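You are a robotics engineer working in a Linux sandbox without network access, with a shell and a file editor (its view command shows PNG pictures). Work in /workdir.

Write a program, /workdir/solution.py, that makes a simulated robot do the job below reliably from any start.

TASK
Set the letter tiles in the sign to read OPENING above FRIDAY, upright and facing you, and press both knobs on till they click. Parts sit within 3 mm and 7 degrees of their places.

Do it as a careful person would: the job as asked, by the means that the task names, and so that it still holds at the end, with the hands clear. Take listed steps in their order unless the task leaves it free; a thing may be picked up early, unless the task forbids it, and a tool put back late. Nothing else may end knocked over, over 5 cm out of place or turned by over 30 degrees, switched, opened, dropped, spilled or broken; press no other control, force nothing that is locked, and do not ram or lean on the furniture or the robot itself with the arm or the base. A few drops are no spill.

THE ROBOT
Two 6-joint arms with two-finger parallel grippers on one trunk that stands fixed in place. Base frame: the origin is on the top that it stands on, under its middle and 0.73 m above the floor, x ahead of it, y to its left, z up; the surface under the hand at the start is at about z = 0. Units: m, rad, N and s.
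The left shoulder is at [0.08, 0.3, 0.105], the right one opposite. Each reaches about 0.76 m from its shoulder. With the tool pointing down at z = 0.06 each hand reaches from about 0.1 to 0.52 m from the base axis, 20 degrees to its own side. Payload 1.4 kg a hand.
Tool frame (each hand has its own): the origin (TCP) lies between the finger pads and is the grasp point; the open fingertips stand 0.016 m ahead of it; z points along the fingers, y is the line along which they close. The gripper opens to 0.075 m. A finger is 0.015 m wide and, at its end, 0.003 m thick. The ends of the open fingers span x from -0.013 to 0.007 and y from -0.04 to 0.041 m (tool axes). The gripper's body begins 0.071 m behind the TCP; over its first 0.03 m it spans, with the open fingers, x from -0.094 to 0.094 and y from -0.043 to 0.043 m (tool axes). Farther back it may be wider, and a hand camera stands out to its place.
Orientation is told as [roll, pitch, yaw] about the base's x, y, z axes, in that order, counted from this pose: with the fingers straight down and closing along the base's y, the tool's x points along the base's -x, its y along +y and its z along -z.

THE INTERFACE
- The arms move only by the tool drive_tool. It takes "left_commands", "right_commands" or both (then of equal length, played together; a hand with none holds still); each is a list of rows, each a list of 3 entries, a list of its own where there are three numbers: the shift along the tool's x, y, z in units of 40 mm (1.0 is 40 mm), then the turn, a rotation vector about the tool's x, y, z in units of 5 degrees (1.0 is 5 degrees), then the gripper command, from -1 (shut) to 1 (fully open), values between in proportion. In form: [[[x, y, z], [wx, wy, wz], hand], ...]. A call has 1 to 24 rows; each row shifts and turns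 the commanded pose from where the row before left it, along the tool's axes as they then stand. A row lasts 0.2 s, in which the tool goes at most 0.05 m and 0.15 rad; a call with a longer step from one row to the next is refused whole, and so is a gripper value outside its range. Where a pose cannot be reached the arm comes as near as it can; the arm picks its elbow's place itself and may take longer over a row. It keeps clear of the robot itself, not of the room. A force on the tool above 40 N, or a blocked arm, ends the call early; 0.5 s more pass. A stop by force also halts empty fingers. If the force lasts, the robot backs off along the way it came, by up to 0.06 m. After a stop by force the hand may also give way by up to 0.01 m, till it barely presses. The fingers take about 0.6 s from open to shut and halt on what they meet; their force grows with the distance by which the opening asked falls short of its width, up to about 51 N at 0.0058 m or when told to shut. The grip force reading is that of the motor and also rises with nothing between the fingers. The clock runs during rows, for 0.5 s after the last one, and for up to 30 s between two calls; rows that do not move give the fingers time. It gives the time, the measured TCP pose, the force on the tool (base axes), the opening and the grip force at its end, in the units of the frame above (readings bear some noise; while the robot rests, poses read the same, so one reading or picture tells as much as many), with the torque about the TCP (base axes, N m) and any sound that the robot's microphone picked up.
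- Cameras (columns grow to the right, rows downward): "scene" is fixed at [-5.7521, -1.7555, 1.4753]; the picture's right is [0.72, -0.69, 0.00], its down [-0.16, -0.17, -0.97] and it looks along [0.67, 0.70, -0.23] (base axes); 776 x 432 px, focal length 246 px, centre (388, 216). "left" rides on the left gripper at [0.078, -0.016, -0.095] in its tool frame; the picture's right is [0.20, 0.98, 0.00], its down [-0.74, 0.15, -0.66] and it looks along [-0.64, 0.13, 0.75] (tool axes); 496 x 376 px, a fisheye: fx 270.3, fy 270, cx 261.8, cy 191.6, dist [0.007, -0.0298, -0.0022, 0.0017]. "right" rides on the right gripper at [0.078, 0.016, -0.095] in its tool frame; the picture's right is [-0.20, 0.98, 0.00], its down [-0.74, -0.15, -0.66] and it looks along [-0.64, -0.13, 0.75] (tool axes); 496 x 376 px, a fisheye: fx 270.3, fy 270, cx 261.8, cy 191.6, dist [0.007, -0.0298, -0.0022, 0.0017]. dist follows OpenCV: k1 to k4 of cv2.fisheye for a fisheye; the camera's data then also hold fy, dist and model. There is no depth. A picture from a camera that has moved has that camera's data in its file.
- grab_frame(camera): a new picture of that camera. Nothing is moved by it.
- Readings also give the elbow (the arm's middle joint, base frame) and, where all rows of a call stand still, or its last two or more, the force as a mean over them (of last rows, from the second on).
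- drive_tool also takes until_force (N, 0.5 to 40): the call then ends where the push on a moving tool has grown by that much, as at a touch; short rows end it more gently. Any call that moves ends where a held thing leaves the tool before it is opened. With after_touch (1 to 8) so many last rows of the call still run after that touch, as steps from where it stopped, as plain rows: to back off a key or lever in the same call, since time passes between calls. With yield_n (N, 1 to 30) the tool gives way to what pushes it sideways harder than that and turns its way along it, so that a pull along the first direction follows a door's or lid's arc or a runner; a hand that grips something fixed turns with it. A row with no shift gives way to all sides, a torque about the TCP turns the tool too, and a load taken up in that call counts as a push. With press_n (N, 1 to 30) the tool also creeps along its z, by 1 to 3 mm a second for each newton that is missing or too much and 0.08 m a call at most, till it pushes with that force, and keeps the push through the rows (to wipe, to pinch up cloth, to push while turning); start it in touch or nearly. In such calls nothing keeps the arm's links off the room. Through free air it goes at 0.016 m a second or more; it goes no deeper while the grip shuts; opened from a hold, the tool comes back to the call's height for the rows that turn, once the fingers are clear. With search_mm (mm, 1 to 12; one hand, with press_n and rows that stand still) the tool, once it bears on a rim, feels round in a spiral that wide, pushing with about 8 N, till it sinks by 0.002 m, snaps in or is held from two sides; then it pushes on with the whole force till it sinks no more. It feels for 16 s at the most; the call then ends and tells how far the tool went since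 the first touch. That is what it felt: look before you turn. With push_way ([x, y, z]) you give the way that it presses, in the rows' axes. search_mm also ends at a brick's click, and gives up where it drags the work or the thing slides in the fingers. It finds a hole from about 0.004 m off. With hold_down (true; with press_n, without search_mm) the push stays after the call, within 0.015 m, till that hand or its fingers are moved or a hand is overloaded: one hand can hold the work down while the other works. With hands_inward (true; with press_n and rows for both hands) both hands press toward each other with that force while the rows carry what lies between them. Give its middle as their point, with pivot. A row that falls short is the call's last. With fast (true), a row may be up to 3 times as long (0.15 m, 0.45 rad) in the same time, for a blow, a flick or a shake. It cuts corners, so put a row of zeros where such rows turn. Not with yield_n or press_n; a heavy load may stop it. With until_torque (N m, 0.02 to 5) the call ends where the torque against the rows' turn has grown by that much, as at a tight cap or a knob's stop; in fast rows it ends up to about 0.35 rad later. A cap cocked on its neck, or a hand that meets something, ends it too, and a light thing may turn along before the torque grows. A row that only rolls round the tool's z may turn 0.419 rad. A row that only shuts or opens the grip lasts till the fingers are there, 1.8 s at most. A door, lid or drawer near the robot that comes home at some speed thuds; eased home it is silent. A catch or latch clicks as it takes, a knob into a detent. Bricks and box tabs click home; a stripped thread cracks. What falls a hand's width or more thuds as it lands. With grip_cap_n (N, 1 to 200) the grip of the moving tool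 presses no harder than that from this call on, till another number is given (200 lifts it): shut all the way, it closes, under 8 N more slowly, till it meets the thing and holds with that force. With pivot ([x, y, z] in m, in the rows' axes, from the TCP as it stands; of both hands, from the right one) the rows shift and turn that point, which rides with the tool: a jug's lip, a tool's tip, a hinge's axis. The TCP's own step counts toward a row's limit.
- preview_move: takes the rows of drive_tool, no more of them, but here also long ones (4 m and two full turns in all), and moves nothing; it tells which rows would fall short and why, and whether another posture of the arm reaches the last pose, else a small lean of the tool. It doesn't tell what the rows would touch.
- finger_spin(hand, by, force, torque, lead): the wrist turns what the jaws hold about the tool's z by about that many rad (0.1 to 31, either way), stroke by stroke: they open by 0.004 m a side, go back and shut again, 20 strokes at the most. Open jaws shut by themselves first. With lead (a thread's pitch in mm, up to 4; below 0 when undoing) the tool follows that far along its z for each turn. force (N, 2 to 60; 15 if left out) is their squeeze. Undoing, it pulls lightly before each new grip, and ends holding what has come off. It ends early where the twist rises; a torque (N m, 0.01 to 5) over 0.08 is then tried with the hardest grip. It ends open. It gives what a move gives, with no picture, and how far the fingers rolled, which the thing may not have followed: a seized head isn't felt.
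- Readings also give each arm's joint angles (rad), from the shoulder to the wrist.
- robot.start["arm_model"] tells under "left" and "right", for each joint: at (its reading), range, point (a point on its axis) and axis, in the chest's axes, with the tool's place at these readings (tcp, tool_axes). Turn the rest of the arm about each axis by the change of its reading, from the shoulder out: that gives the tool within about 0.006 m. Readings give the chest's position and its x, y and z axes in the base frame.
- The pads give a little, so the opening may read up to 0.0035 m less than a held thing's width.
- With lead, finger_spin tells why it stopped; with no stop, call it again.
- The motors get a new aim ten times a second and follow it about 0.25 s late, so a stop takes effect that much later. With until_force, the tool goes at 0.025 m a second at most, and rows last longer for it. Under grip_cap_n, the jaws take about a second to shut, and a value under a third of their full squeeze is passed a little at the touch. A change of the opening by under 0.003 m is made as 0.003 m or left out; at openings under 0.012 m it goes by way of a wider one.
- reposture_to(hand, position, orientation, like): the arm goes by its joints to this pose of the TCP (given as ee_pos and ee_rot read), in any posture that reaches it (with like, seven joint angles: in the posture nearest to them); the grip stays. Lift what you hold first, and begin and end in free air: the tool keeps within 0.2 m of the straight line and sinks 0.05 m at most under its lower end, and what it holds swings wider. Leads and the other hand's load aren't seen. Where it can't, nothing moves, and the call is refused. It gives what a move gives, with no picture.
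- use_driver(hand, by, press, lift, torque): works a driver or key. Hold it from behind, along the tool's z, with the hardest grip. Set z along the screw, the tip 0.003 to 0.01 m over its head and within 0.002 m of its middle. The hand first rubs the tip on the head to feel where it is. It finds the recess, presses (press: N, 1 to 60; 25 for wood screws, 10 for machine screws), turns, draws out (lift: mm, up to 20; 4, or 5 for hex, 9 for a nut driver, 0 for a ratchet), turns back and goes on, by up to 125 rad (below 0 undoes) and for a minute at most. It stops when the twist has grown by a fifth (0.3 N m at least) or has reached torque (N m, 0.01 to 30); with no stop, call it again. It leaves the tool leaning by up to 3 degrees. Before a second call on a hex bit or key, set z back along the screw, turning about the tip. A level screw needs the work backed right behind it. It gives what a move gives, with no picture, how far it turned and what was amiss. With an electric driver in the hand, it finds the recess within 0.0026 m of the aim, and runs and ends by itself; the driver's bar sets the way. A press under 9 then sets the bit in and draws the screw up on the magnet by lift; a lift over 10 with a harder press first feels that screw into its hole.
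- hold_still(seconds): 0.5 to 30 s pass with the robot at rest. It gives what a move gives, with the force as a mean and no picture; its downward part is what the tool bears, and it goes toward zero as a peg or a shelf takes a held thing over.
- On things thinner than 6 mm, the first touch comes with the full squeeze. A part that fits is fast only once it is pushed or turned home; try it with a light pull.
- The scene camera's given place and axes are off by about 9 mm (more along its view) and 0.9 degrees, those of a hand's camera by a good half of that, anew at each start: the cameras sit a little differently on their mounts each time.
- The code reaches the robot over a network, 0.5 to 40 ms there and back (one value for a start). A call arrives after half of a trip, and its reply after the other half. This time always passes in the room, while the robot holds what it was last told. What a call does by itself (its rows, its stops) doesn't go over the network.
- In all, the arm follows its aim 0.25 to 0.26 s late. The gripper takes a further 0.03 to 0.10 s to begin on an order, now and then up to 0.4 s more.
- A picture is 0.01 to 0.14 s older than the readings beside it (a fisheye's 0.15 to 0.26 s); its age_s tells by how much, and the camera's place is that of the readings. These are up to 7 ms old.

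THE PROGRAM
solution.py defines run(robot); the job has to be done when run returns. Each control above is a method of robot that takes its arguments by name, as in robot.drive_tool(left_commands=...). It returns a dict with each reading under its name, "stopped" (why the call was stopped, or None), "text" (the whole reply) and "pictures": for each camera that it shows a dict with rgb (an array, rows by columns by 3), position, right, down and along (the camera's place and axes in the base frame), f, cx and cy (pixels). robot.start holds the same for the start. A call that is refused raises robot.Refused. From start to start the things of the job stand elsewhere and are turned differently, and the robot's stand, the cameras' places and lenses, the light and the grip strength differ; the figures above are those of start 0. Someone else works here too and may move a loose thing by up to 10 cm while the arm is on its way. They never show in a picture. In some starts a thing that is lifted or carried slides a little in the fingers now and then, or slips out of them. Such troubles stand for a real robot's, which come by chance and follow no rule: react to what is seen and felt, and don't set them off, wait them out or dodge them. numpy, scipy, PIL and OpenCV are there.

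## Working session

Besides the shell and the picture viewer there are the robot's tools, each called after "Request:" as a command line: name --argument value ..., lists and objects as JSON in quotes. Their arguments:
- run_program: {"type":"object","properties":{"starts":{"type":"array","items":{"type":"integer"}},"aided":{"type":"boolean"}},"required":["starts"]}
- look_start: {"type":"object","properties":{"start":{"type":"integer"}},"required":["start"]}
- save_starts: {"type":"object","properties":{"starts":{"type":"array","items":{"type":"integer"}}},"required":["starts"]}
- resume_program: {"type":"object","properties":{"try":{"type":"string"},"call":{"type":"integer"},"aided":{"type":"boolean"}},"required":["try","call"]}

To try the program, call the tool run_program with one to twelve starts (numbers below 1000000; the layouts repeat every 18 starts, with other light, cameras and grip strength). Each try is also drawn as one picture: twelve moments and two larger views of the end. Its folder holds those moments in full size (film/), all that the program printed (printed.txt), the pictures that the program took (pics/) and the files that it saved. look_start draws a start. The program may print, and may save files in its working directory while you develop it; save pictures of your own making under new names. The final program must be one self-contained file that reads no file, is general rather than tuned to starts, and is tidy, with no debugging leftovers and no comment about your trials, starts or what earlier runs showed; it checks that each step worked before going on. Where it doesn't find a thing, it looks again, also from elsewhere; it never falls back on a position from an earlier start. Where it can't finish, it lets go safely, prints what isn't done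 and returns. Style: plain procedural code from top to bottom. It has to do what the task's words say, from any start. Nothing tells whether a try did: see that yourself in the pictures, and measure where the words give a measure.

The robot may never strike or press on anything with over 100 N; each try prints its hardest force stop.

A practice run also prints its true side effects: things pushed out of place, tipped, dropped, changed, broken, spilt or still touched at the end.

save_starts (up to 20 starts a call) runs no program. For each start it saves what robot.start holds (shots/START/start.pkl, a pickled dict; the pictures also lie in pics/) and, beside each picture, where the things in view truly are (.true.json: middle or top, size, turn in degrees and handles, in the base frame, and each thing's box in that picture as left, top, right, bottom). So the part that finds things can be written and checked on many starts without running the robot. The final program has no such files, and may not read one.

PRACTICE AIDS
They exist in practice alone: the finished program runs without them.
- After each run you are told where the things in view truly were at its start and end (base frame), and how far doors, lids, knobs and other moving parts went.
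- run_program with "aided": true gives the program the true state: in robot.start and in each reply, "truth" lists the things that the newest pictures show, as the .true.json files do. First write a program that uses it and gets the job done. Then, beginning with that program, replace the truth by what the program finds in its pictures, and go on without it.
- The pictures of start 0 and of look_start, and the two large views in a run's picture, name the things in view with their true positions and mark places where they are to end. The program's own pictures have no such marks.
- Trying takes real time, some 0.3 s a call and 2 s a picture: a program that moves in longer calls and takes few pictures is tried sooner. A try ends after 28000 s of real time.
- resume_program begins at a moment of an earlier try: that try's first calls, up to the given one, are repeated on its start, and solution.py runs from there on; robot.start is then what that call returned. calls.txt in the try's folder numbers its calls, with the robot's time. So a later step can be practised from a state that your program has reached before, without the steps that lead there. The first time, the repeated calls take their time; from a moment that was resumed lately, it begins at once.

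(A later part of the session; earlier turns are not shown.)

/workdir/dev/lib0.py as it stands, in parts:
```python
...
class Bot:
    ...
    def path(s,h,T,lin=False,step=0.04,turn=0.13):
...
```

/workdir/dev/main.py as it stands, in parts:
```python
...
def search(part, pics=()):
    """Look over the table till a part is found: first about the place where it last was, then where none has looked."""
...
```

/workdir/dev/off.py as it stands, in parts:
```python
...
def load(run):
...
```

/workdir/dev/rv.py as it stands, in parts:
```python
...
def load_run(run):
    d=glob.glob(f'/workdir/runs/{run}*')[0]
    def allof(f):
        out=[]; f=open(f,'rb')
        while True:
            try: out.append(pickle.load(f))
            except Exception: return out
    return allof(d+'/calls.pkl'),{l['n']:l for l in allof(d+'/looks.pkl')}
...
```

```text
truly, at the start (base frame, m): letter n tile middle [0.434, 0.341, 0.073], turned -124.0 degrees; letter a tile middle [0.409, 0.294, 0.073], turned -124.0 degrees; letter i tile middle [0.379, 0.249, 0.073], turned -124.0 degrees; letter r tile middle [0.411, 0.422, 0.045], turned -124.0 degrees; letter g tile middle [0.381, 0.377, 0.045], turned -124.0 degrees; letter o tile middle [0.351, 0.333, 0.045], turned -124.0 degrees; letter y tile middle [0.509, -0.243, 0.073], turned -117.0 degrees; letter p tile middle [0.485, -0.291, 0.073], turned -117.0 degrees; letter i tile middle [0.437, -0.388, 0.073], turned -117.0 degrees; letter e tile middle [0.423, -0.26, 0.045], turned -117.0 degrees; letter f tile middle [0.398, -0.308, 0.045], turned -117.0 degrees; letter n tile middle [0.374, -0.357, 0.045], turned -117.0 degrees; sign knob middle [0.427, 0.009, 0.012], turned -77.0 degrees; sign knob middle [0.237, -0.364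, 0.012], turned -68.0 degrees; letter s tile middle [0.461, -0.34, 0.073], turned -117.0 degrees; tile holder middle [0.395, 0.336, 0.026], turned -124.0 degrees
truly, at the end (base frame, m): letter d tile middle [0.28, -0.025, 0.045], turned -90.0 degrees; letter n tile middle [0.34, 0.001, 0.089], turned -90.0 degrees; letter a tile middle [0.28, -0.074, 0.045], turned -90.0 degrees; letter i tile middle [0.28, 0.025, 0.045], turned -90.0 degrees; letter r tile middle [0.28, 0.076, 0.045], turned -90.0 degrees; letter g tile middle [0.34, -0.151, 0.089], turned -90.0 degrees; letter o tile middle [0.34, 0.149, 0.089], turned -90.0 degrees; letter y tile middle [0.28, -0.125, 0.045], turned -91.0 degrees; letter p tile middle [0.34, 0.1, 0.089], turned -90.0 degrees; letter i tile middle [0.34, -0.05, 0.089], turned -90.0 degrees; letter e tile middle [0.34, 0.049, 0.089], turned -90.0 degrees; letter f tile middle [0.28, 0.125, 0.045], turned -90.0 degrees; letter n tile middle [0.34, -0.101, 0.089], turned -90.0 degrees; sign knob middle [0.34, 0.192, 0.123], turned 33.0 degrees; sign knob middle [0.34, -0.192, 0.123], turned 149.0 degrees; letter s tile middle [0.461, -0.34, 0.073], turned -117.0 degrees
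tile I: from left 1.4 to sign 2.3 with the left hand
tile P: from right 1.2 to sign 1.2 with the right hand
tile A: from left 1.3 to left 1.4 with the left hand
tile A: from left 1.4 to sign 2.5 with the left hand
tile F: from right 2.2 to sign 2.1 with the right hand
tile N: from left 1.2 to left 1.4 with the left hand
tile N: from left 1.4 to sign 1.4 with the left hand
tile E: from right 2.1 to sign 1.3 with the right hand
tile D: from left 1.1 to left 1.4 with the left hand
tile D: from left 1.4 to sign 2.4 with the left hand
tile G: from left 2.2 to left 1.4 with the left hand
tile G: from left 1.4 to sign 2.2 with the left hand
tile G: from sign 2.2 to sign 1.7 with the right hand
tile I: from right 1.4 to sign 1.5 with the right hand
tile R: from left 2.1 to left 1.4 with the left hand
tile R: from left 1.4 to sign 2.2 with the left hand
tile O: from left 2.3 to left 1.4 with the left hand
tile N: from right 2.3 to sign 1.6 with the right hand
tile O: from left 1.4 to sign 1.1 with the left hand
tile Y: from right 1.1 to sign 2.6 with the right hand
the first knob: to the right post with the right hand
the right arm was stopped: right hand out of reach, approached as far as the arm can: row 1 (row 1: the arm would meet the robot's body; short by 0.012 m and 0.035 rad); trying anew
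the first knob: to a better place with the right hand
the first knob: to the right post with the right hand
the second knob: to a better place with the left hand
the second knob: to the left post with the left hand
The sign is set and both knobs have clicked.

start 236: the program ran to its end; ended at 931 s after 587 calls; force stops 0; side effects: none; picture: runs/026_start236/film.png
truly, at the start (base frame, m): letter d tile middle [0.3, 0.33, 0.073], turned -94.0 degrees; letter n tile middle [0.296, 0.275, 0.073], turned -95.0 degrees; letter a tile middle [0.292, 0.221, 0.073], turned -95.0 degrees; letter i tile middle [0.287, 0.168, 0.073], turned -95.0 degrees; letter r tile middle [0.23, 0.335, 0.045], turned -95.0 degrees; letter g tile middle [0.226, 0.281, 0.045], turned -95.0 degrees; letter o tile middle [0.222, 0.227, 0.045], turned -95.0 degrees; letter y tile middle [0.28, -0.401, 0.073], turned -80.0 degrees; letter p tile middle [0.289, -0.454, 0.073], turned -80.0 degrees; letter i tile middle [0.307, -0.56, 0.073], turned -80.0 degrees; letter e tile middle [0.22, -0.466, 0.045], turned -80.0 degrees; letter f tile middle [0.229, -0.519, 0.045], turned -80.0 degrees; letter n tile middle [0.238, -0.572, 0.045], turned -80.0 degrees; sign knob middle [0.334, 0.43, 0.012], turned -45.0 degrees; sign knob middle [0.461, -0.396, 0.012], turned 41.0 degrees; letter s tile middle [0.298, -0.507, 0.073], turned -80.0 degrees
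truly, at the end (base frame, m): letter d tile middle [0.28, -0.124, 0.045], turned -90.0 degrees; letter n tile middle [0.34, -0.1, 0.089], turned -90.0 degrees; letter a tile middle [0.28, -0.176, 0.045], turned -90.0 degrees; letter i tile middle [0.34, -0.15, 0.089], turned -90.0 degrees; letter r tile middle [0.28, -0.025, 0.045], turned -90.0 degrees; letter g tile middle [0.34, -0.25, 0.089], turned -90.0 degrees; letter o tile middle [0.34, 0.05, 0.089], turned -90.0 degrees; letter y tile middle [0.28, -0.226, 0.045], turned -90.0 degrees; letter p tile middle [0.34, -0.001, 0.089], turned -90.0 degrees; letter i tile middle [0.28, -0.076, 0.045], turned -90.0 degrees; letter e tile middle [0.34, -0.05, 0.089], turned -90.0 degrees; letter f tile middle [0.28, 0.025, 0.045], turned -90.0 degrees; letter n tile middle [0.34, -0.201, 0.089], turned -90.0 degrees; sign knob middle [0.34, 0.092, 0.123], turned 40.0 degrees; sign knob middle [0.34, -0.292, 0.123], turned 49.0 degrees; letter s tile middle [0.3, -0.507, 0.073], turned -81.0 degrees
tile P: from right 1.2 to sign 2.6 with the right hand
tile P: from sign 2.6 to sign 1.2 with the right hand
tile F: from right 2.2 to sign 2.6 with the right hand
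tile F: from sign 2.6 to sign 2.1 with the right hand
tile N: from right 2.3 to sign 1.6 with the right hand
tile E: from right 2.1 to sign 2.6 with the right hand
tile E: from sign 2.6 to sign 1.3 with the right hand
tile Y: from right 1.1 to sign 2.6 with the right hand
tile I: from right 1.4 to sign 1.5 with the right hand
the right arm does not reach slot sign 1.5; trying anew
tile A: from left 1.3 to sign 2.5 with the left hand
tile N: from left 1.2 to sign 1.4 with the left hand
tile I: from right 1.1 to sign 2.3 with the right hand
tile D: from left 1.1 to sign 2.4 with the left hand
tile I: from left 1.4 to sign 1.5 with the right hand
tile G: from left 2.2 to sign 2.2 with the left hand
tile G: from sign 2.2 to sign 1.7 with the right hand
tile R: from left 2.1 to sign 2.2 with the left hand
tile O: from left 2.3 to sign 1.1 with the left hand
the first knob: to a better place with the left hand
the first knob: to the left post with the left hand
the left arm was stopped: left hand out of reach, approached as far as the arm can: row 2 (row 2: the arm would meet the robot's body; short by 0.005 m and 0.0 rad); trying anew
the first knob: to a better place with the left hand
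the first knob: to the left post with the left hand
the second knob: to a better place with the right hand
the second knob: to the right post with the right hand
The sign is set and both knobs have clicked.

start 237: the program ran to its end; ended at 733 s after 446 calls; force stops 0; side effects: none; picture: runs/026_start237/film.png
truly, at the start (base frame, m): letter d tile middle [0.291, 0.331, 0.073], turned -98.0 degrees; letter n tile middle [0.283, 0.277, 0.073], turned -98.0 degrees; letter a tile middle [0.275, 0.224, 0.073], turned -98.0 degrees; letter i tile middle [0.267, 0.17, 0.073], turned -98.0 degrees; letter r tile middle [0.222, 0.341, 0.045], turned -98.0 degrees; letter g tile middle [0.214, 0.288, 0.045], turned -98.0 degrees; letter o tile middle [0.206, 0.234, 0.045], turned -98.0 degrees; letter y tile middle [0.373, -0.424, 0.073], turned -117.0 degrees; letter p tile middle [0.349, -0.472, 0.073], turned -117.0 degrees; letter i tile middle [0.301, -0.569, 0.073], turned -117.0 degrees; letter e tile middle [0.286, -0.441, 0.045], turned -117.0 degrees; letter f tile middle [0.262, -0.489, 0.045], turned -117.0 degrees; letter n tile middle [0.238, -0.538, 0.045], turned -117.0 degrees; sign knob middle [0.44, 0.229, 0.012], turned -144.0 degrees; sign knob middle [0.443, -0.408, 0.012], turned -93.0 degrees; letter s tile middle [0.325, -0.521, 0.073], turned -117.0 degrees
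truly, at the end (base frame, m): letter d tile middle [0.28, -0.125, 0.045], turned -90.0 degrees; letter n tile middle [0.34, -0.1, 0.089], turned -90.0 degrees; letter a tile middle [0.28, -0.175, 0.045], turned -90.0 degrees; letter i tile middle [0.28, -0.076, 0.045], turned -90.0 degrees; letter r tile middle [0.28, -0.026, 0.045], turned -90.0 degrees; letter g tile middle [0.34, -0.25, 0.089], turned -90.0 degrees; letter o tile middle [0.34, 0.05, 0.089], turned -90.0 degrees; letter y tile middle [0.28, -0.225, 0.045], turned -90.0 degrees; letter p tile middle [0.34, -0.001, 0.089], turned -90.0 degrees; letter i tile middle [0.34, -0.15, 0.089], turned -90.0 degrees; letter e tile middle [0.34, -0.051, 0.089], turned -90.0 degrees; letter f tile middle [0.28, 0.024, 0.045], turned -90.0 degrees; letter n tile middle [0.34, -0.2, 0.089], turned -90.0 degrees; sign knob middle [0.34, -0.292, 0.123], turned 53.0 degrees; sign knob middle [0.34, 0.092, 0.123], turned 38.0 degrees; letter s tile middle [0.326, -0.521, 0.073], turned -117.0 degrees
tile N: from right 2.3 to sign 1.6 with the right hand
tile P: from right 1.2 to sign 1.2 with the right hand
tile F: from right 2.2 to sign 2.1 with the right hand
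tile E: from right 2.1 to sign 1.3 with the right hand
tile A: from left 1.3 to sign 2.5 with the left hand
tile N: from left 1.2 to sign 1.4 with the left hand
tile D: from left 1.1 to sign 2.4 with the left hand
tile I: from right 1.4 to sign 1.5 with the right hand
tile I: from left 1.4 to sign 2.3 with the left hand
tile G: from left 2.2 to sign 2.2 with the left hand
tile G: from sign 2.2 to sign 1.7 with the right hand
tile R: from left 2.1 to sign 2.2 with the left hand
tile O: from left 2.3 to sign 1.1 with the left hand
tile Y: from right 1.1 to sign 2.6 with the right hand
the first knob: to a better place with the right hand
the first knob: to the left post with the left hand
the second knob: to a better place with the left hand
the second knob: to the right post with the right hand
The sign is set and both knobs have clicked.

start 238: the program ran to its end; ended at 742 s after 466 calls; force stops 0; side effects: none; picture: runs/026_start238/film.png
truly, at the start (base frame, m): letter d tile middle [0.349, 0.382, 0.073], turned -54.0 degrees; letter n tile middle [0.38, 0.338, 0.073], turned -54.0 degrees; letter a tile middle [0.412, 0.294, 0.073], turned -54.0 degrees; letter i tile middle [0.444, 0.25, 0.073], turned -54.0 degrees; letter r tile middle [0.292, 0.341, 0.045], turned -54.0 degrees; letter g tile middle [0.324, 0.297, 0.045], turned -54.0 degrees; letter o tile middle [0.355, 0.253, 0.045], turned -54.0 degrees; letter y tile middle [0.436, -0.403, 0.073], turned -85.0 degrees; letter p tile middle [0.44, -0.457, 0.073], turned -85.0 degrees; letter i tile middle [0.449, -0.564, 0.073], turned -85.0 degrees; letter e tile middle [0.37, -0.463, 0.045], turned -85.0 degrees; letter f tile middle [0.375, -0.516, 0.045],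 turned -85.0 degrees; letter n tile middle [0.379, -0.57, 0.045], turned -85.0 degrees; sign knob middle [0.212, 0.0, 0.012], turned -75.0 degrees; sign knob middle [0.298, -0.262, 0.024], turned -33.0 degrees; tile holder middle [0.368, 0.295, 0.026], turned -54.0 degrees
truly, at the end (base frame, m): letter d tile middle [0.28, -0.125, 0.045], turned -90.0 degrees; letter n tile middle [0.34, -0.1, 0.089], turned -90.0 degrees; letter a tile middle [0.28, -0.175, 0.045], turned -90.0 degrees; letter i tile middle [0.28, -0.076, 0.045], turned -90.0 degrees; letter r tile middle [0.28, -0.026, 0.045], turned -90.0 degrees; letter g tile middle [0.34, -0.249, 0.089], turned -90.0 degrees; letter o tile middle [0.34, 0.049, 0.089], turned -90.0 degrees; letter y tile middle [0.28, -0.225, 0.045], turned -90.0 degrees; letter p tile middle [0.34, 0.001, 0.089], turned -90.0 degrees; letter i tile middle [0.34, -0.151, 0.089], turned -90.0 degrees; letter e tile middle [0.34, -0.05, 0.089], turned -90.0 degrees; letter f tile middle [0.28, 0.025, 0.045], turned -90.0 degrees; letter n tile middle [0.34, -0.199, 0.089], turned -90.0 degrees; sign knob middle [0.34, -0.292, 0.123], turned 61.0 degrees; sign knob middle [0.34, 0.092, 0.123], turned 146.0 degrees; letter s tile middle [0.446, -0.51, 0.073], turned -86.0 degrees
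the first knob: to a better place with the right hand
tile P: from right 1.2 to sign 1.2 with the right hand
tile F: from right 2.2 to sign 2.6 with the right hand
tile F: from sign 2.6 to sign 2.1 with the right hand
tile N: from right 2.3 to sign 1.6 with the right hand
tile E: from right 2.1 to sign 2.6 with the right hand
tile E: from sign 2.6 to sign 1.3 with the right hand
tile I: from right 1.4 to sign 1.5 with the right hand
tile Y: from right 1.1 to sign 2.6 with the right hand
tile A: from left 1.3 to sign 2.5 with the left hand
tile N: from left 1.2 to sign 1.4 with the left hand
tile D: from left 1.1 to sign 2.4 with the left hand
tile I: from left 1.4 to sign 2.3 with the left hand
tile G: from left 2.2 to sign 2.2 with the left hand
tile G: from sign 2.2 to sign 1.7 with the right hand
tile R: from left 2.1 to sign 2.2 with the left hand
tile O: from left 2.3 to sign 1.1 with the left hand
the first knob: to the left post with the right hand
the second knob: to the right post with the right hand
The sign is set and both knobs have clicked.

start 239: the program ran to its end; ended at 844 s after 529 calls; force stops 0; side effects: none; picture: runs/026_start239/film.png
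truly, at the start (base frame, m): letter d tile middle [0.274, 0.311, 0.073], turned -105.0 degrees; letter n tile middle [0.26, 0.259, 0.073], turned -105.0 degrees; letter a tile middle [0.246, 0.207, 0.073], turned -105.0 degrees; letter i tile middle [0.232, 0.155, 0.073], turned -105.0 degrees; letter r tile middle [0.207, 0.329, 0.045], turned -105.0 degrees; letter g tile middle [0.193, 0.277, 0.045], turned -105.0 degrees; letter o tile middle [0.178, 0.225, 0.045], turned -105.0 degrees; letter y tile middle [0.324, -0.368, 0.073], turned -76.0 degrees; letter p tile middle [0.337, -0.419, 0.073], turned -76.0 degrees; letter i tile middle [0.364, -0.525, 0.073], turned -76.0 degrees; letter e tile middle [0.27, -0.437, 0.045], turned -76.0 degrees; letter f tile middle [0.283, -0.49, 0.045], turned -76.0 degrees; letter n tile middle [0.296, -0.542, 0.045], turned -76.0 degrees; sign knob middle [0.223, -0.024, 0.012], turned -122.0 degrees; sign knob middle [0.375, -0.611, 0.012], turned -100.0 degrees; tile holder middle [0.219, 0.242, 0.026], turned -105.0 degrees
truly, at the end (base frame, m): letter d tile middle [0.28, -0.126, 0.045], turned -90.0 degrees; letter n tile middle [0.34, -0.101, 0.089], turned -90.0 degrees; letter a tile middle [0.28, -0.176, 0.045], turned -90.0 degrees; letter i tile middle [0.28, -0.076, 0.045], turned -89.0 degrees; letter r tile middle [0.28, -0.026, 0.045], turned -89.0 degrees; letter g tile middle [0.34, -0.249, 0.089], turned -90.0 degrees; letter o tile middle [0.34, 0.05, 0.089], turned -90.0 degrees; letter y tile middle [0.28, -0.225, 0.045], turned -90.0 degrees; letter p tile middle [0.34, -0.001, 0.089], turned -90.0 degrees; letter i tile middle [0.34, -0.149, 0.089], turned -91.0 degrees; letter e tile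 middle [0.34, -0.051, 0.089], turned -90.0 degrees; letter f tile middle [0.28, 0.025, 0.045], turned -90.0 degrees; letter n tile middle [0.34, -0.2, 0.089], turned -90.0 degrees; sign knob middle [0.34, 0.092, 0.123], turned 139.0 degrees; sign knob middle [0.34, -0.292, 0.123], turned 47.0 degrees; letter s tile middle [0.352, -0.473, 0.073], turned -77.0 degrees
the first knob: to a better place with the right hand
tile P: from right 1.2 to sign 2.6 with the right hand
tile P: from sign 2.6 to sign 1.2 with the right hand
tile F: from right 2.2 to sign 2.6 with the right hand
tile F: from sign 2.6 to sign 2.1 with the right hand
tile N: from right 2.3 to sign 1.6 with the right hand
tile E: from right 2.1 to sign 2.6 with the right hand
tile E: from sign 2.6 to sign 1.3 with the right hand
tile Y: from right 1.1 to sign 2.6 with the right hand
tile I: from right 1.4 to sign 1.5 with the right hand
tile A: from left 1.3 to sign 2.5 with the left hand
tile N: from left 1.2 to sign 1.4 with the left hand
tile D: from left 1.1 to sign 2.4 with the left hand
tile I: from left 1.4 to sign 2.3 with the left hand
tile G: from left 2.2 to sign 2.2 with the left hand
tile G: from sign 2.2 to sign 1.7 with the right hand
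tile R: from left 2.1 to sign 2.2 with the left hand
tile O: from left 2.3 to sign 1.1 with the left hand
the first knob: to the left post with the right hand
the second knob: to a better place with the right hand
the second knob: to the right post with the right hand
The sign is set and both knobs have clicked.
```

```bash
cd /workdir/runs/026_start234; ls pics | wc -l; ls film; sed -n 395,425p calls.txt | tr '\n' ';'; ls pics | sed -n '1,6p;300,330p' | tr '\n' ' '; cat /workdir/src/p6_room.py | head -150
```

```text
1204
00_0s.png
01_102s.png
02_179s.png
03_355s.png
04_687s.png
05_948s.png
06_1306s.png
07_1613s.png
08_2210s.png
09_3025s.png
10_3358s.png
11_3814s.png
395 639.5 s drive_tool;396 639.5 s grab_frame;397 645.9 s drive_tool;398 646.6 s reposture_to;399 652.3 s drive_tool;400 654.0 s drive_tool;401 654.0 s grab_frame;402 658.1 s drive_tool;403 658.1 s grab_frame;404 661.9 s drive_tool;405 661.9 s grab_frame;406 666.0 s drive_tool;407 666.0 s grab_frame;408 669.8 s drive_tool;409 673.1 s drive_tool;410 673.1 s grab_frame;411 677.9 s drive_tool;412 677.9 s grab_frame;413 681.1 s drive_tool;414 681.2 s grab_frame;415 684.5 s drive_tool;416 687.1 s drive_tool;417 687.1 s grab_frame;418 693.7 s drive_tool;419 694.6 s drive_tool;420 694.7 s grab_frame;421 700.3 s drive_tool;422 704.3 s drive_tool;423 704.3 s grab_frame;424 710.0 s drive_tool;425 713.2 s drive_tool;000_left.json 000_left.png 000_right.json 000_right.png 000_scene.json 000_scene.png 1282_left.png 1284_left.json 1284_left.png 1287_left.json 1287_left.png 1290_right.json 1290_right.png 1292_right.json 1292_right.png 1295_left.json 1295_left.png 1297_left.json 1297_left.png 129_right.json 129_right.png 1301_right.json 1301_right.png 1304_right.json 1304_right.png 1308_left.json 1308_left.png 1312_right.json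 1312_right.png 1314_right.json 1314_right.png 1316_right.json 1316_right.png 1319_left.json 1319_left.png 131_right.json 131_right.png # ---------------------------------------------------------------- keeping clear

def finger_balls():
    """One finger as balls (x, y, z, radius), its inner face at y = 0."""
    depths = [16, -4.5, -36.3, -57]
    bounds = [-5.5, -24.3, -55.2, -70], [5.9, 4.1, 5.3, 9], [0, 0.6, 3.2, 1], [2.6, 6.9, 18.3, 31]
    balls = []
    for z in (14.5, 11, 7, 3, -2, -7, -13, -20, -28, -38, -50):
        far, near, inner, outer = (np.interp(-z, np.negative(depths), bound) for bound in bounds)
        r = (outer - inner) / 2
        balls += [(x, inner + r, z, r) for x in np.linspace(far + r, near - r, 2 + int((near - far) / max(8, 2 * r)))]
    return np.array(balls) * MM


FINGER_BALLS = finger_balls()
BODY_BALLS = np.array([(x, y, -83, 18) for x in (-78, -55, -32, -10) for y in (-31, -10, 10, 31)]
                      + [(-44, 0, z, 33) for z in (-115, -140)] + [(84, 0, -102, 9), (50, 0, -118, 12)]) * MM
TILE_BALLS = np.array([(0, y, z, 4.5) for y in (-18.5, -9, 0, 9, 18.5) for z in (3.5, 12, 22, 33, 44, 54, 62.5)]) * MM
KNOB_BALLS = np.array([(0, 0, 0, 12.5), (0, 0, -16, 10.5)]) * MM


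def block(T, xs, ys, zs):
    """An obstacle: a box given in millimetres in frame T, as its pose and half sizes."""
    spans = np.array([xs, ys, zs]) * MM
    return T @ shift(*spans.mean(1)), np.ptp(spans, axis=1) / 2


def fixture_blocks(name):
    T = fixture_pose(name)
    if name == "drawing":
        return [block(T @ shift(-0.096, 0, 0) @ frame(ry(34.8 * DEG)), (0, 60), (-212, 212), (0, 323))]
    blocks = [block(T, *np.transpose([part.points.min(0), part.points.max(0)]) / MM) for part in FIXTURES[name][:2]]
    if name == "sign":
        blocks += [block(T, (x - 8.5, x + 8.5), (y - 8.5, y + 8.5), (12, z + 12)) for x, y, z in POSTS]
    for row in SIGN_ROWS if name == "sign" else HOLDER_ROWS.get(name, []):
        x, _, z = row[0]
        wall = SIGN_WALL if name == "sign" else HOLDER_WALL
        blocks.append(block(T, (x - 9.5, x + 9.5), (row[-1][1] - 27, row[0][1] + 27), (z, z + wall)))
    return blocks


def part_block(part, pose):
    return block(pose, *((-4.5, 4.5), (-22, 22), (0, 66)) if part.shape is TILE else ((-11, 11), (-11, 11), (-24, 12)))


def as_room(blocks):
    poses, halves = (np.array(v) for v in zip(*blocks))
    return Record(middles=poses[:, :3, 3], axes=poses[:, :3, :3], halves=halves)


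def table_blocks(without=()):
    """What stands on the table: the robot's trunk and feet, the fixtures and the parts."""
    blocks = [block(np.eye(4), (-140, -20), (-60, 60), (0, 700))]
    blocks += [block(shift(*foot(hand)), (-45, 45), (-45, 45), (0, 160)) for hand in SIDE]
    for name in sorted(W.found):
        blocks += fixture_blocks(name)
    return blocks + [part_block(part, pose_of(part)) for part in W.parts
                     if part.where in ("seated", "loose") and not any(part is other for other in without)]


def obstacles(hand, without=(), more=(), other=HOME):
    """All that a hand must not touch: the table, what stands on it, and the other arm at these joint angles."""
    blocks = [block(np.eye(4), (-2000, 2000), (-2000, 2000), (-100, 0))] + table_blocks(without) + list(more)
    joints, tool = chain(OTHER[hand], other)
    for a, b in zip(joints, joints[1:]):
        z = unit(b - a)
        x = unit(np.cross((0.01, 1, 0), z))
        link = frame(np.transpose([x, np.cross(z, x), z]), a)
        blocks.append(block(link, (-55, 55), (-55, 55), (-50, norm(b - a) / MM + 50)))
    return as_room(blocks + [block(tool, (-130, 110), (-80, 80), (-200, 25))])


def clearance(room, points):
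    """How far each point is from the nearest obstacle."""
    off = np.abs((points[None] - room.middles[:, None]) @ room.axes) - room.halves[:, None]
    return norm(off.clip(0, None)).min(0)


def hand_balls(hand, opening):
    fingers = [FINGER_BALLS * (1, k, 1, 1) + (0, k * opening / 2, 0, 0) for k in (-1, 1)]
    return np.concatenate(fingers + [BODY_BALLS, [(0.084, -SIDE[hand] * 0.016, -0.102, 0.021)]])


def part_balls(part, pose):
    balls = TILE_BALLS if part.shape is TILE else KNOB_BALLS
    return np.c_[carry(pose, balls[:, :3]), balls[:, 3]]


def gap(room, T, balls):
    """The least distance from some balls, given in frame T, to the obstacles."""
    points = carry(T, balls[:, :3])
    middle = points.mean(0)
    off = np.abs(np.einsum("mk,mkj->mj", middle - room.middles, room.axes)) - room.halves
    near = norm(off.clip(0, None)) < (norm(points - middle) + balls[:, 3]).max() + 0.04
    if not near.any():
        return 0.04
    off = np.abs((points[None] - room.middles[near, None]) @ room.axes[near]) - room.halves[near, None]
    return min(0.04, (norm(off.clip(0, None)) + off.max(-1).clip(None, 0) - balls[:, 3]).min())


def arm_gap(room, hand, q, balls):
    """The least distance from the arm and all it carries to the obstacles and to its own upper arm."""
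    (shoulder, elbow, bend, wrist), tool = chain(hand, q)
    outboard = np.cross(rz(-SIDE[hand] * q[0])[:, 1], unit(bend - wrist))
    links = np.array([(*point, 0.048) for point in (wrist, bend, (bend + elbow) / 2, elbow)]
                     + [(*(wrist + 0.054 * outboard), 0.044), (*(bend + 0.04 * outboard), 0.044)])
    points, way = carry(tool, balls[:, :3]) - shoulder, unit(elbow - shoulder)
    own = (norm(points - np.outer((points @ way).clip(0, UPPER), way)) - balls[:, 3]).min() - 0.045
    return min(own, gap(room, np.eye(4), links), gap(room, true_pose(hand, q), balls))


def column(hand, T, pivot, axis, heights, slack=3 * DEG):
    """Tool poses straight above T, each leaning about the axis through the pivot as little as the arm's reach asks.

    The list ends where the reach does.
    """
    toward = np.cross(axis, UP) @ (foot(hand) - pivot)
    poses, lean = [], 0.0
    for height in heights:
        while lean < 42 * DEG:
            pose = shift(*(pivot + height * UP)) @ frame(rot(axis * math.copysign(lean, toward))) @ shift(*-pivot) @ T
            if spare(hand, joints_for(hand, pose)) > slack:
                poses.append(pose)
                break
            lean += 2 * DEG
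        else:
            break
    return poses
```

View /workdir/runs/026_start234/film.png

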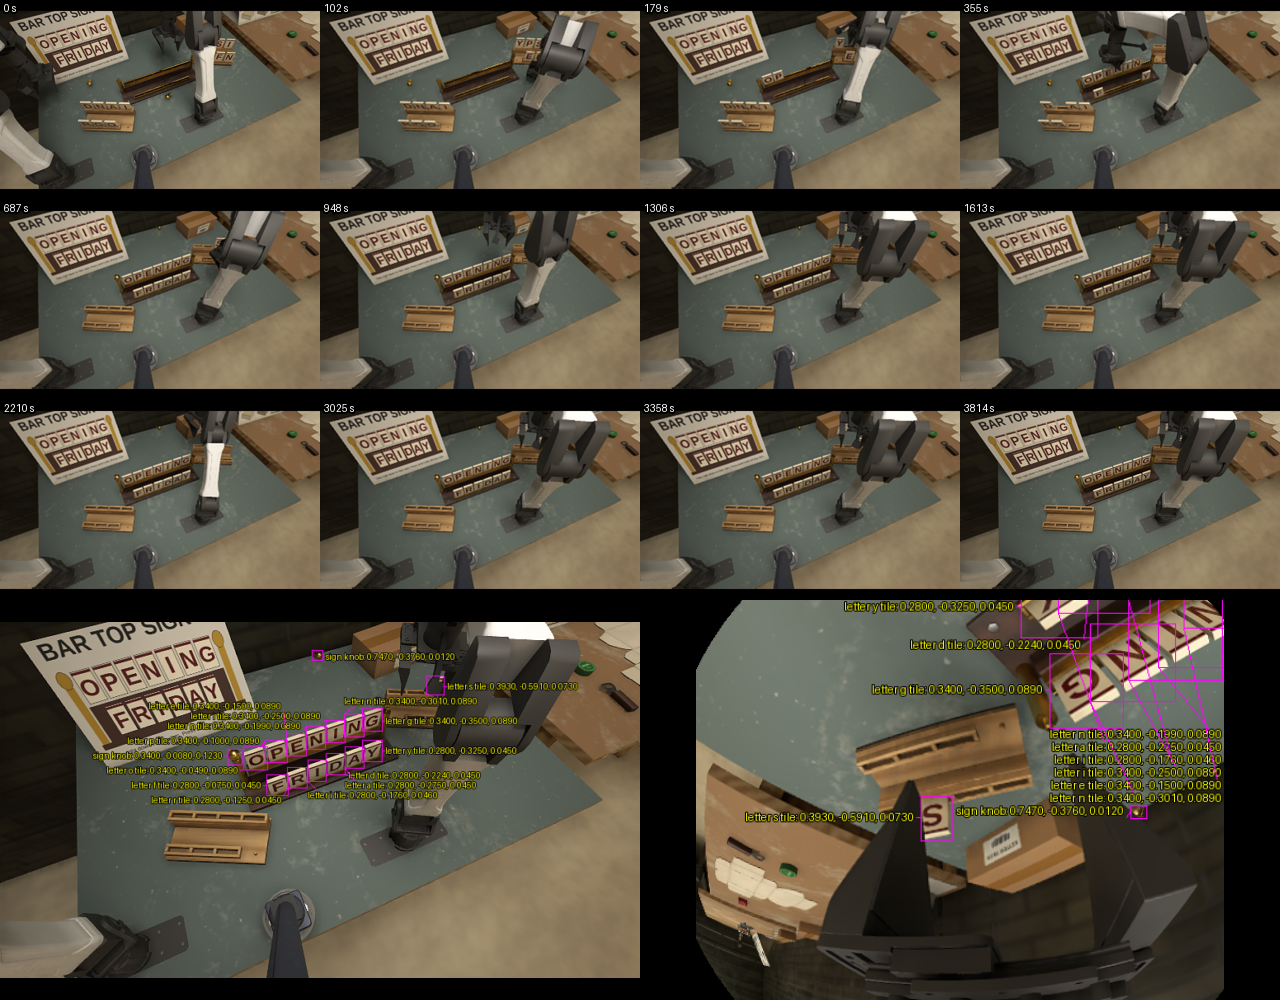

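```bash
cd /workdir/runs/026_start234; for n in 412 414 417 420; do ls pics/${n}_* | head -1; python3 -c "
import json,glob
d=json.load(open(glob.glob('pics/${n}_*.json')[0])); print({k:d[k] for k in d if k in('position','along')})"; done
cd /workdir/dev; cat > t70.py <<'EOF'
from rv import *
import os,re
for d in sorted(glob.glob('/workdir/runs/0[12][0-9]_start*')):
    if not os.path.exists(d+'/log.txt'): continue
    L=open(d+'/log.txt').read().splitlines()
    for i,l in enumerate(L):
        m=re.search(r'^\s*(\d+) PRINT (.*) slipped out of the (\w+)',l)
        if m:
            calls,looks=load_run(os.path.basename(d)); n=int(m.group(1)); h=m.group(3)
            r=calls[n][2]; 
            prev=[c for c in calls[:n] if isinstance(c[2],dict) and h+'_ee_pos' in c[2]][-1][2]
            nxt=[x for x in L[i:] if 'loose '+m.group(2) in x and '[' in x]
            rows=len(calls[n][1].get(h+'_commands',[]))
            print(d[-12:],n,m.group(2),'from',np.round(prev[h+'_ee_pos'],2),'at',np.round(r.get(h+'_ee_pos',0),2),rows,str(r.get('stopped'))[:18],r.get('heard'),'->',re.findall(r'\[(.*?)\]',nxt[0])[0] if nxt else None)
EOF
python3 t70.py
```

```text
017_start110 389 the first knob from [ 0.14 -0.12  0.02] at [ 0.14 -0.11  0.08] 7 stopped in row 7 ( None -> 145.8 -94.9 25.3
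018_start131 612 the second knob from [ 0.14 -0.02  0.02] at [ 0.15 -0.02  0.08] 6 stopped in row 5 ( None -> 142.8 -16.5 9.5
021_start157 456 the first knob from [ 0.26 -0.47  0.12] at [ 0.18 -0.51  0.07] 7 stopped in row 6 ( None -> 205.4 -508.2 12.5
023_start166 534 the second knob from [ 0.18 -0.5   0.08] at [ 0.31 -0.31  0.2 ] 24 stopped in row 11  thud -> 314.6 -402.3 11.8
023_start172 56 the first knob from [ 0.4  -0.25  0.08] at [ 0.21 -0.19  0.08] 24 stopped in row 24  thud -> 232.9 -126.7 14.0
024_start178 377 the first knob from [0.33 0.5  0.08] at [0.33 0.5  0.08] 24 stopped in row 1 ( None -> 373.5 507.1 11.0
024_start207 424 the first knob from [0.19 0.11 0.09] at [0.19 0.09 0.23] 24 stopped in row 15  thud -> 320.7 19.1 15.0ls: cannot access 'pics/412_*': No such file or directory
Traceback (most recent call last):
  File "<string>", line 3, in <module>
    d=json.load(open(glob.glob('pics/412_*.json')[0])); print({k:d[k] for k in d if k in('position','along')})
                     ~~~~~~~~~~~~~~~~~~~~~~~~~~~~^^^
IndexError: list index out of range
ls: cannot access 'pics/414_*': No such file or directory
Traceback (most recent call last):
  File "<string>", line 3, in <module>
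    d=json.load(open(glob.glob('pics/414_*.json')[0])); print({k:d[k] for k in d if k in('position','along')})
                     ~~~~~~~~~~~~~~~~~~~~~~~~~~~~^^^
IndexError: list index out of range
ls: cannot access 'pics/417_*': No such file or directory
Traceback (most recent call last):
  File "<string>", line 3, in <module>
    d=json.load(open(glob.glob('pics/417_*.json')[0])); print({k:d[k] for k in d if k in('position','along')})
                     ~~~~~~~~~~~~~~~~~~~~~~~~~~~~^^^
IndexError: list index out of range
ls: cannot access 'pics/420_*': No such file or directory
Traceback (most recent call last):
  File "<string>", line 3, in <module>
    d=json.load(open(glob.glob('pics/420_*.json')[0])); print({k:d[k] for k in d if k in('position','along')})
                     ~~~~~~~~~~~~~~~~~~~~~~~~~~~~^^^
IndexError: list index out of range
```

```bash
cd /workdir/runs/026_start234; ls pics | grep -E "^(4[0-2][0-9])_.*json" | sort -n | while read f; do python3 -c "
import json,numpy as np
d=json.load(open('pics/$f')); print('$f',np.round(d['position'],2),np.round(d['along'],2))"; done; cat /workdir/src/p7s_survey.py
```

```text
401_right.json [ 0.18 -0.51  0.19] [-0.15 -0.06 -0.99]
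404_right.json [ 0.23 -0.07  0.19] [0.75 0.65 0.06]
407_right.json [ 0.23 -0.08  0.17] [0.75 0.66 0.09]
411_right.json [ 0.23 -0.07  0.15] [0.77 0.64 0.06]
416_left.json [0.25 0.05 0.25] [ 0.64 -0.59 -0.49]
428_right.json [0.43 0.14 0.22] [ 0.08  0.24 -0.97]
# ---------------------------------------------------------------- the survey

def arc(first, last):
    return [(13.5 * math.cos(a * DEG), 36 + 15 * math.sin(a * DEG)) for a in range(first, last + 1, 15)]


# The letters as strokes, and the height of the stripe over them, in millimetres from the middle of a tile's bottom.
STROKES = {
    "A": [[(-13, 21), (0, 51), (13, 21)], [(-8, 30), (8, 30)]],
    "D": [[(-11, 21.5), (-11, 50.5), (1, 50.5), (9, 46), (12, 36), (9, 26), (1, 21.5), (-11, 21.5)]],
    "E": [[(10, 50.5), (-10, 50.5), (-10, 21.5), (11, 21.5)], [(-10, 36), (9, 36)]],
    "F": [[(10, 50.5), (-9, 50.5), (-9, 21)], [(-9, 35), (9, 35)]],
    "G": [arc(45, 315) + [(12, 26), (12, 34), (4, 34)]],
    "I": [[(0, 21), (0, 51)]],
    "N": [[(-11, 21), (-11, 51), (11, 21), (11, 51)]],
    "O": [arc(0, 360)],
    "P": [[(-10, 21), (-10, 50.5), (4, 50.5), (10, 47), (11, 42), (10, 37), (4, 33.5), (-10, 33.5)]],
    "R": [[(-11, 21), (-11, 50.5), (4, 50.5), (10, 47), (10, 39), (4, 35), (-11, 35)], [(3, 35), (12, 21)]],
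    "S": [[(10, 45), (6, 50), (-4, 51), (-9, 47), (-9, 41), (-3, 37.5), (5, 35), (11, 31), (10, 24), (3, 21), (-6, 22),
           (-11, 27)]],
    "Y": [[(-12, 51), (0, 35), (12, 51)], [(0, 35), (0, 21)]],
}
LETTERS = sorted(STROKES)
STRIPE = 63
FACE_POINTS = np.array([(-4.5, y, z) for y in (-16, 16) for z in (20, 52)]) * MM


def glyph(letter):
    canvas = np.zeros((42 * 8, 38 * 8), np.uint8)
    lines = [np.int32([((x + 19) * 8, (57 - z) * 8) for x, z in stroke]) for stroke in STROKES[letter]]
    cv2.polylines(canvas, lines, False, 255, 50)
    return cv2.GaussianBlur(cv2.resize(canvas, (38, 42), interpolation=cv2.INTER_AREA).astype(np.float32), (0, 0), 1)


GLYPHS = [glyph(letter) for letter in LETTERS]


def face_of(pic, M, widths, heights):
    """The colours on the face of a tile at pose M in the camera, as logarithms."""
    y, z = np.meshgrid(widths, heights)
    pixels = project(carry(M, np.stack([np.full(y.shape, -4.5), y, z], -1) * MM))
    return np.log(sample(cv2.GaussianBlur(pic.image, (0, 0), 0.6), pixels) + np.float32(0.025))


def read_letter(pic, M):
    """How much the face of a tile looks like each letter."""
    face = face_of(pic, M, np.arange(21.5, -22, -1), np.arange(60.5, 11, -1))[..., 1]
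    ink = cv2.dilate(cv2.GaussianBlur(face, (0, 0), 1), np.ones((1, 15))) - face
    return np.array([cv2.matchTemplate(ink, shape, cv2.TM_CCOEFF_NORMED).max() for shape in GLYPHS])


def read_stripe(pic, tile):
    """The stripe along the top of a tile shows whether it is wedged in its slot, aslant or too high."""
    rises, slants = np.arange(16, -12, -0.5), np.arange(-12, 12.1, 0.5) * DEG
    face = face_of(pic, inv(pic.camera) @ seat_pose(tile.seat), np.arange(17, -17.5, -1), STRIPE + rises)
    red = cv2.morphologyEx(0.6 * face[..., 0] - face[..., 1], cv2.MORPH_TOPHAT, np.ones((13, 1))).clip(0, 0.4)
    shears = [np.array([[1, 0, 0], [-2 * math.tan(slant), 1, 34 * math.tan(slant)]]) for slant in slants]
    score = gaussian_filter([cv2.warpAffine(red, shear, red.shape[::-1]).mean(1) for shear in shears], (1, 1.5))
    i, j = np.unravel_index((score * (np.abs(rises - 4) < 9) * (1 - 0.02 * np.abs(rises))).argmax(), score.shape)
    note("  stripe", tile.name, slants[i] / DEG, rises[j], score[i, j])
    if score[i, j] > 0.12:
        tile.wedged = abs(slants[i]) > 2.6 * DEG or rises[j] > 3
        tile.slant = slants[i] * tile.wedged


def inspect(name):
    """Look at the sign or a holder from the front, till each slot has been seen well, and read the tiles in it.

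    A tile that isn't in its slot counts as lost.
    """
    seats = [seat for seat in W.seats if seat.fixture == name]
    known, shown, fits = np.zeros((3, len(seats)))
    for _ in range(5):
        points = np.concatenate([carry(seat_pose(seat), FACE_POINTS) for seat in seats])
        normal = -fixture_pose(name)[:3, 0]
        hand, q, _ = best_view(points, normal, np.repeat(np.where(known > 0.6, 1, known), 4))
        if hand is None or known.min() > 0.6:
            break
        pic = look_from(hand, q)
        if not sees(pic, name):
            place_fixture(name, W.state[FIXTURE_AT[name]].copy(), 0.015)
            if not sees(look(hand), name):
                continue
            pic = look(hand)
        quality = view_quality(hand, tool_now(hand), points, normal, world_things(0.075)).reshape(-1, 4).min(1)
        for k, tile in enumerate(map(occupant, seats)):
            if tile and name == "sign" and quality[k] > max(0.3, shown[k]):
                read_stripe(pic, tile)
            shown[k] = max(shown[k], quality[k])
            if tile and quality[k] > 0.15:
                fits[k] = max(fits[k], sight_seated(pic, tile, 1).good)
                scores = read_letter(pic, inv(pic.camera) @ pose_of(tile))
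                tile.votes = tile.votes + scores * quality[k] ** 2
                tile.views += quality[k] ** 2
                quality[k] *= scores.max() > 0.65
        known = np.maximum(known, quality)
    note("inspected", name, known, shown, fits)
    for k, tile in enumerate(map(occupant, seats)):
        if tile and shown[k] > 0.4 and fits[k] < 0.4 and known[k] == 0:
            tile.pose, tile.where = pose_of(tile), "lost"
    W.doubted.discard(name)


def give_letters():
    """Decide which tile shows which letter; one that the words don't need stays where it is."""
    tiles = [part for part in W.parts if part.shape is TILE]
    needed = "".join(WORDS)
    scores = np.array([tile.votes / (tile.views + 1e-6) for tile in tiles])
    merit = (2 * scores - scores.max(1, keepdims=True))[:, [LETTERS.index(letter) for letter in needed]]
    for i, j in zip(*linear_sum_assignment(-merit)):
        if scores[i, LETTERS.index(needed[j])] > 0.4:
            tiles[i].letter, tiles[i].name = needed[j], "tile " + needed[j]


def sweep(radius, height, pitch, swings, opening):
    """Swing both arms over the table side by side, and take a picture with each at every stop."""
    pics = []
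    for swing in np.array(swings) * DEG:
        commands = {}
        for hand in SIDE:
            W.grip[hand] = opening
            q = inverse(hand, tool_pose(foot(hand) + rz(swing) @ (radius, 0, height), swing, pitch * DEG))
            commands[hand] = commands_through(hand, [q], 0.04)
            commands[hand] += commands[hand][-1:]
        play(commands)
        pics += [snap(hand) for hand in SIDE]
    return pics


def rise_from_start():
    """The hands begin just above the tiles: go straight up before anything else."""
    commands = {}
    for hand in SIDE:
        T = forward(hand, W.q[hand])
        across = unit(np.cross(UP, T[:3, 3] - foot(hand)))
        poses = column(hand, T, T[:3, 3], across, [0.015, 0.03, 0.045, 0.06], 2 * DEG)
        goals = [joints_for(hand, pose) for pose in poses] or [W.q[hand]]
        commands[hand] = commands_through(hand, goals + [raised(goals[-1])], 0.02)
    play(commands)
    for hand in SIDE:
        resync(hand)


def survey():
    """Find the sign, the holders and what stands behind them, and learn each arm's errors on the way."""
    pics = []
    for near, far in (((0.17, 0.185, 9), (0.26, 0.215, 16)), ((0.2, 0.24, 20), (0.3, 0.2, 16))):
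        pics += sweep(*near, (70, 42, 14, -14, -42, -70), 0.015) + sweep(*far, (-66, -33, 0, 33, 66), 0.075)
        W.palette = {hand: make_palette([pic.image for pic in pics if pic.hand == hand]) for hand in SIDE}
        for pic in pics:
            develop(pic)
        mounts_fit = [calibrate_mount(hand, pics) for hand in SIDE]
        W.found = set()
        reset_filter()
        find_fixture("sign", pics, vote_volume(pics))
        if "sign" in W.found:
            for pic in showing(pics, "sign"):
                age_rest(pic)
                sight_fixture(pic, "sign")
            for hand in SIDE:
                find_fixture(hand, pics, vote_volume([pic for pic in pics if pic.hand == hand]))
        if W.found >= {"sign", "left", "right"} and all(mounts_fit):
            break
    if not W.found >= {"sign", "left", "right"}:
        raise Trouble("the sign or a holder was not found")
    for pic in pics:
        age_rest(pic)
        for name in ("sign", "left", "right"):
            sight_fixture(pic, name, with_tiles(name))
        pic.camera = camera_pose(pic)
    volume = vote_volume(pics)
    for name in ("drawing", "carton"):
        find_fixture(name, pics, volume)
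    W.table = gaussian_filter(np.float32(volume[TABLE, 0] > 0.1), 2)
    return pics
```

```bash
cd /workdir; md5sum solution.py dev/final_out.py; wc -l solution.py; python3 -m py_compile solution.py && echo ok; grep -nE "open\(|pickle|np\.load|np\.save|imwrite|imread|truth|TODO|debug" solution.py | head; ls
```

```text
efe5b10f272849c41da12561081c5179  solution.py
efe5b10f272849c41da12561081c5179  dev/final_out.py
2461 solution.py
ok
__pycache__
dev
pics
runs
shots
solution.py
src
src_bak_016
src_bak_017
src_bak_018
src_bak_020
src_bak_022
start0
v
```

```bash
cd /workdir; sed -n 1,140p solution.py
```

```text
"""Set the letter tiles in the sign to read OPENING above FRIDAY and press both knobs on.

The hand cameras find the sign, the holders, the tiles and the knobs by fitting their shapes to the
pictures. The same fits teach a filter how far each arm is from where it reads. Every pick and
every insertion is aimed by a fresh picture and checked by another.
"""
import itertools
import math
from types import SimpleNamespace as Record

import cv2
import numpy as np
from scipy.ndimage import correlate1d, gaussian_filter, gaussian_filter1d, maximum_filter
from scipy.optimize import linear_sum_assignment
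from scipy.spatial import ConvexHull, cKDTree

MM, DEG = 0.001, math.pi / 180
WORDS = ("OPENING", "FRIDAY")
SIDE = {"left": 1.0, "right": -1.0}
OTHER = {"left": "right", "right": "left"}
UP = np.array([0.0, 0.0, 1.0])
W = Record()  # all that is known about the robot and the table; run() fills it


class Trouble(Exception):
    """A step did not work; the caller looks again and tries anew."""


# ---------------------------------------------------------------- rigid motions

def rx(a):
    c, s = math.cos(a), math.sin(a)
    return np.array([[1, 0, 0], [0, c, -s], [0, s, c]])


def ry(a):
    c, s = math.cos(a), math.sin(a)
    return np.array([[c, 0, s], [0, 1, 0], [-s, 0, c]])


def rz(a):
    c, s = math.cos(a), math.sin(a)
    return np.array([[c, -s, 0], [s, c, 0], [0, 0, 1]])


def rot(vector):
    return cv2.Rodrigues(np.array(vector, float))[0]


def rotvec(R):
    axis = np.array([R[2, 1] - R[1, 2], R[0, 2] - R[2, 0], R[1, 0] - R[0, 1]]) / 2
    sine, cosine = norm(axis), (R[0, 0] + R[1, 1] + R[2, 2] - 1) / 2
    if cosine < -0.9:
        return cv2.Rodrigues(np.array(R))[0].ravel()
    return axis * (math.atan2(sine, cosine) / sine if sine > 1e-12 else 1)


def frame(R=np.eye(3), p=(0, 0, 0)):
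    T = np.eye(4)
    T[:3, :3], T[:3, 3] = R, p
    return T


def shift(x, y, z):
    return frame(p=(x, y, z))


def inv(T):
    return frame(T[:3, :3].T, -T[:3, :3].T @ T[:3, 3])


def carry(T, points):
    return np.asarray(points) @ T[:3, :3].T + T[:3, 3]


def exp6(v):
    return frame(rot(v[:3]), v[3:6])


def log6(T):
    return np.concatenate([rotvec(T[:3, :3]), T[:3, 3]])


def norm(v):
    return np.sqrt(np.sum(np.square(v), axis=-1))


def unit(v):
    return v / (norm(v)[..., None] + 1e-12)


def spread(turn, move):
    """Covariance of a pose from its standard deviations in degrees and millimetres."""
    return np.diag(np.r_[np.ones(3) * turn * DEG, np.ones(3) * move * MM] ** 2)


# ---------------------------------------------------------------- the arm

DOWN = np.diag([-1.0, 1.0, -1.0])
UPPER, FORE, WRIST, HAND, ASIDE = 0.264, math.hypot(0.245, 0.06), 0.0741, 0.1661, 0.044
ELBOW_ZERO = math.pi / 2 + math.atan2(0.06, 0.245)
LOWEST = np.array([-2.583, -1.535, 0.035, -1.535, 0.035, -2.059])
HIGHEST = np.array([3.019, 2.059, 3.054, 1.535, 3.106, 2.059])
HOME = np.array([-30, -10, 90, 82, 90, 0]) * DEG  # raised and swung outward


def foot(hand):
    return np.array([0.06, SIDE[hand] * 0.3, 0.0])


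def chain(hand, q):
    """The places of shoulder, elbow and both wrist joints, and the tool's pose."""
    side = SIDE[hand]
    R = rz(-side * q[0])
    rise = ELBOW_ZERO - q[1] - q[2]
    shoulder = foot(hand) + R @ (0.02, 0, 0.105)
    elbow = shoulder + R @ (UPPER * math.sin(q[1]), 0, UPPER * math.cos(q[1]))
    bend = elbow + R @ (FORE * math.cos(rise), 0, FORE * math.sin(rise))
    R = R @ ry(q[1] + q[2] + q[3] - math.pi)
    wrist = bend - WRIST * R[:, 2]
    R = R @ rx(side * (q[4] - math.pi / 2)) @ rz(side * q[5]) @ DOWN
    return (shoulder, elbow, bend, wrist), frame(R, wrist + HAND * R[:, 2] + ASIDE * R[:, 0])


def forward(hand, q):
    return chain(hand, q)[1]


def inverse(hand, T):
    """Joint angles for a tool pose; None where the arm is too short."""
    side = SIDE[hand]
    wrist = T[:3, 3] - HAND * T[:3, 2] - ASIDE * T[:3, 0] - foot(hand)
    swing = math.atan2(wrist[1], wrist[0])
    R = rz(-swing) @ T[:3, :3] @ DOWN
    pitch = math.atan2(R[0, 2], R[2, 2])
    lean = math.asin(min(1, max(-1, -R[1, 2])))
    out = math.hypot(wrist[0], wrist[1]) - 0.02 + WRIST * math.sin(pitch)
    up = wrist[2] - 0.105 + WRIST * math.cos(pitch)
    span, slope = math.hypot(out, up), math.atan2(up, out)
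    if not 0.03 < span < UPPER + FORE - 1e-4:
```

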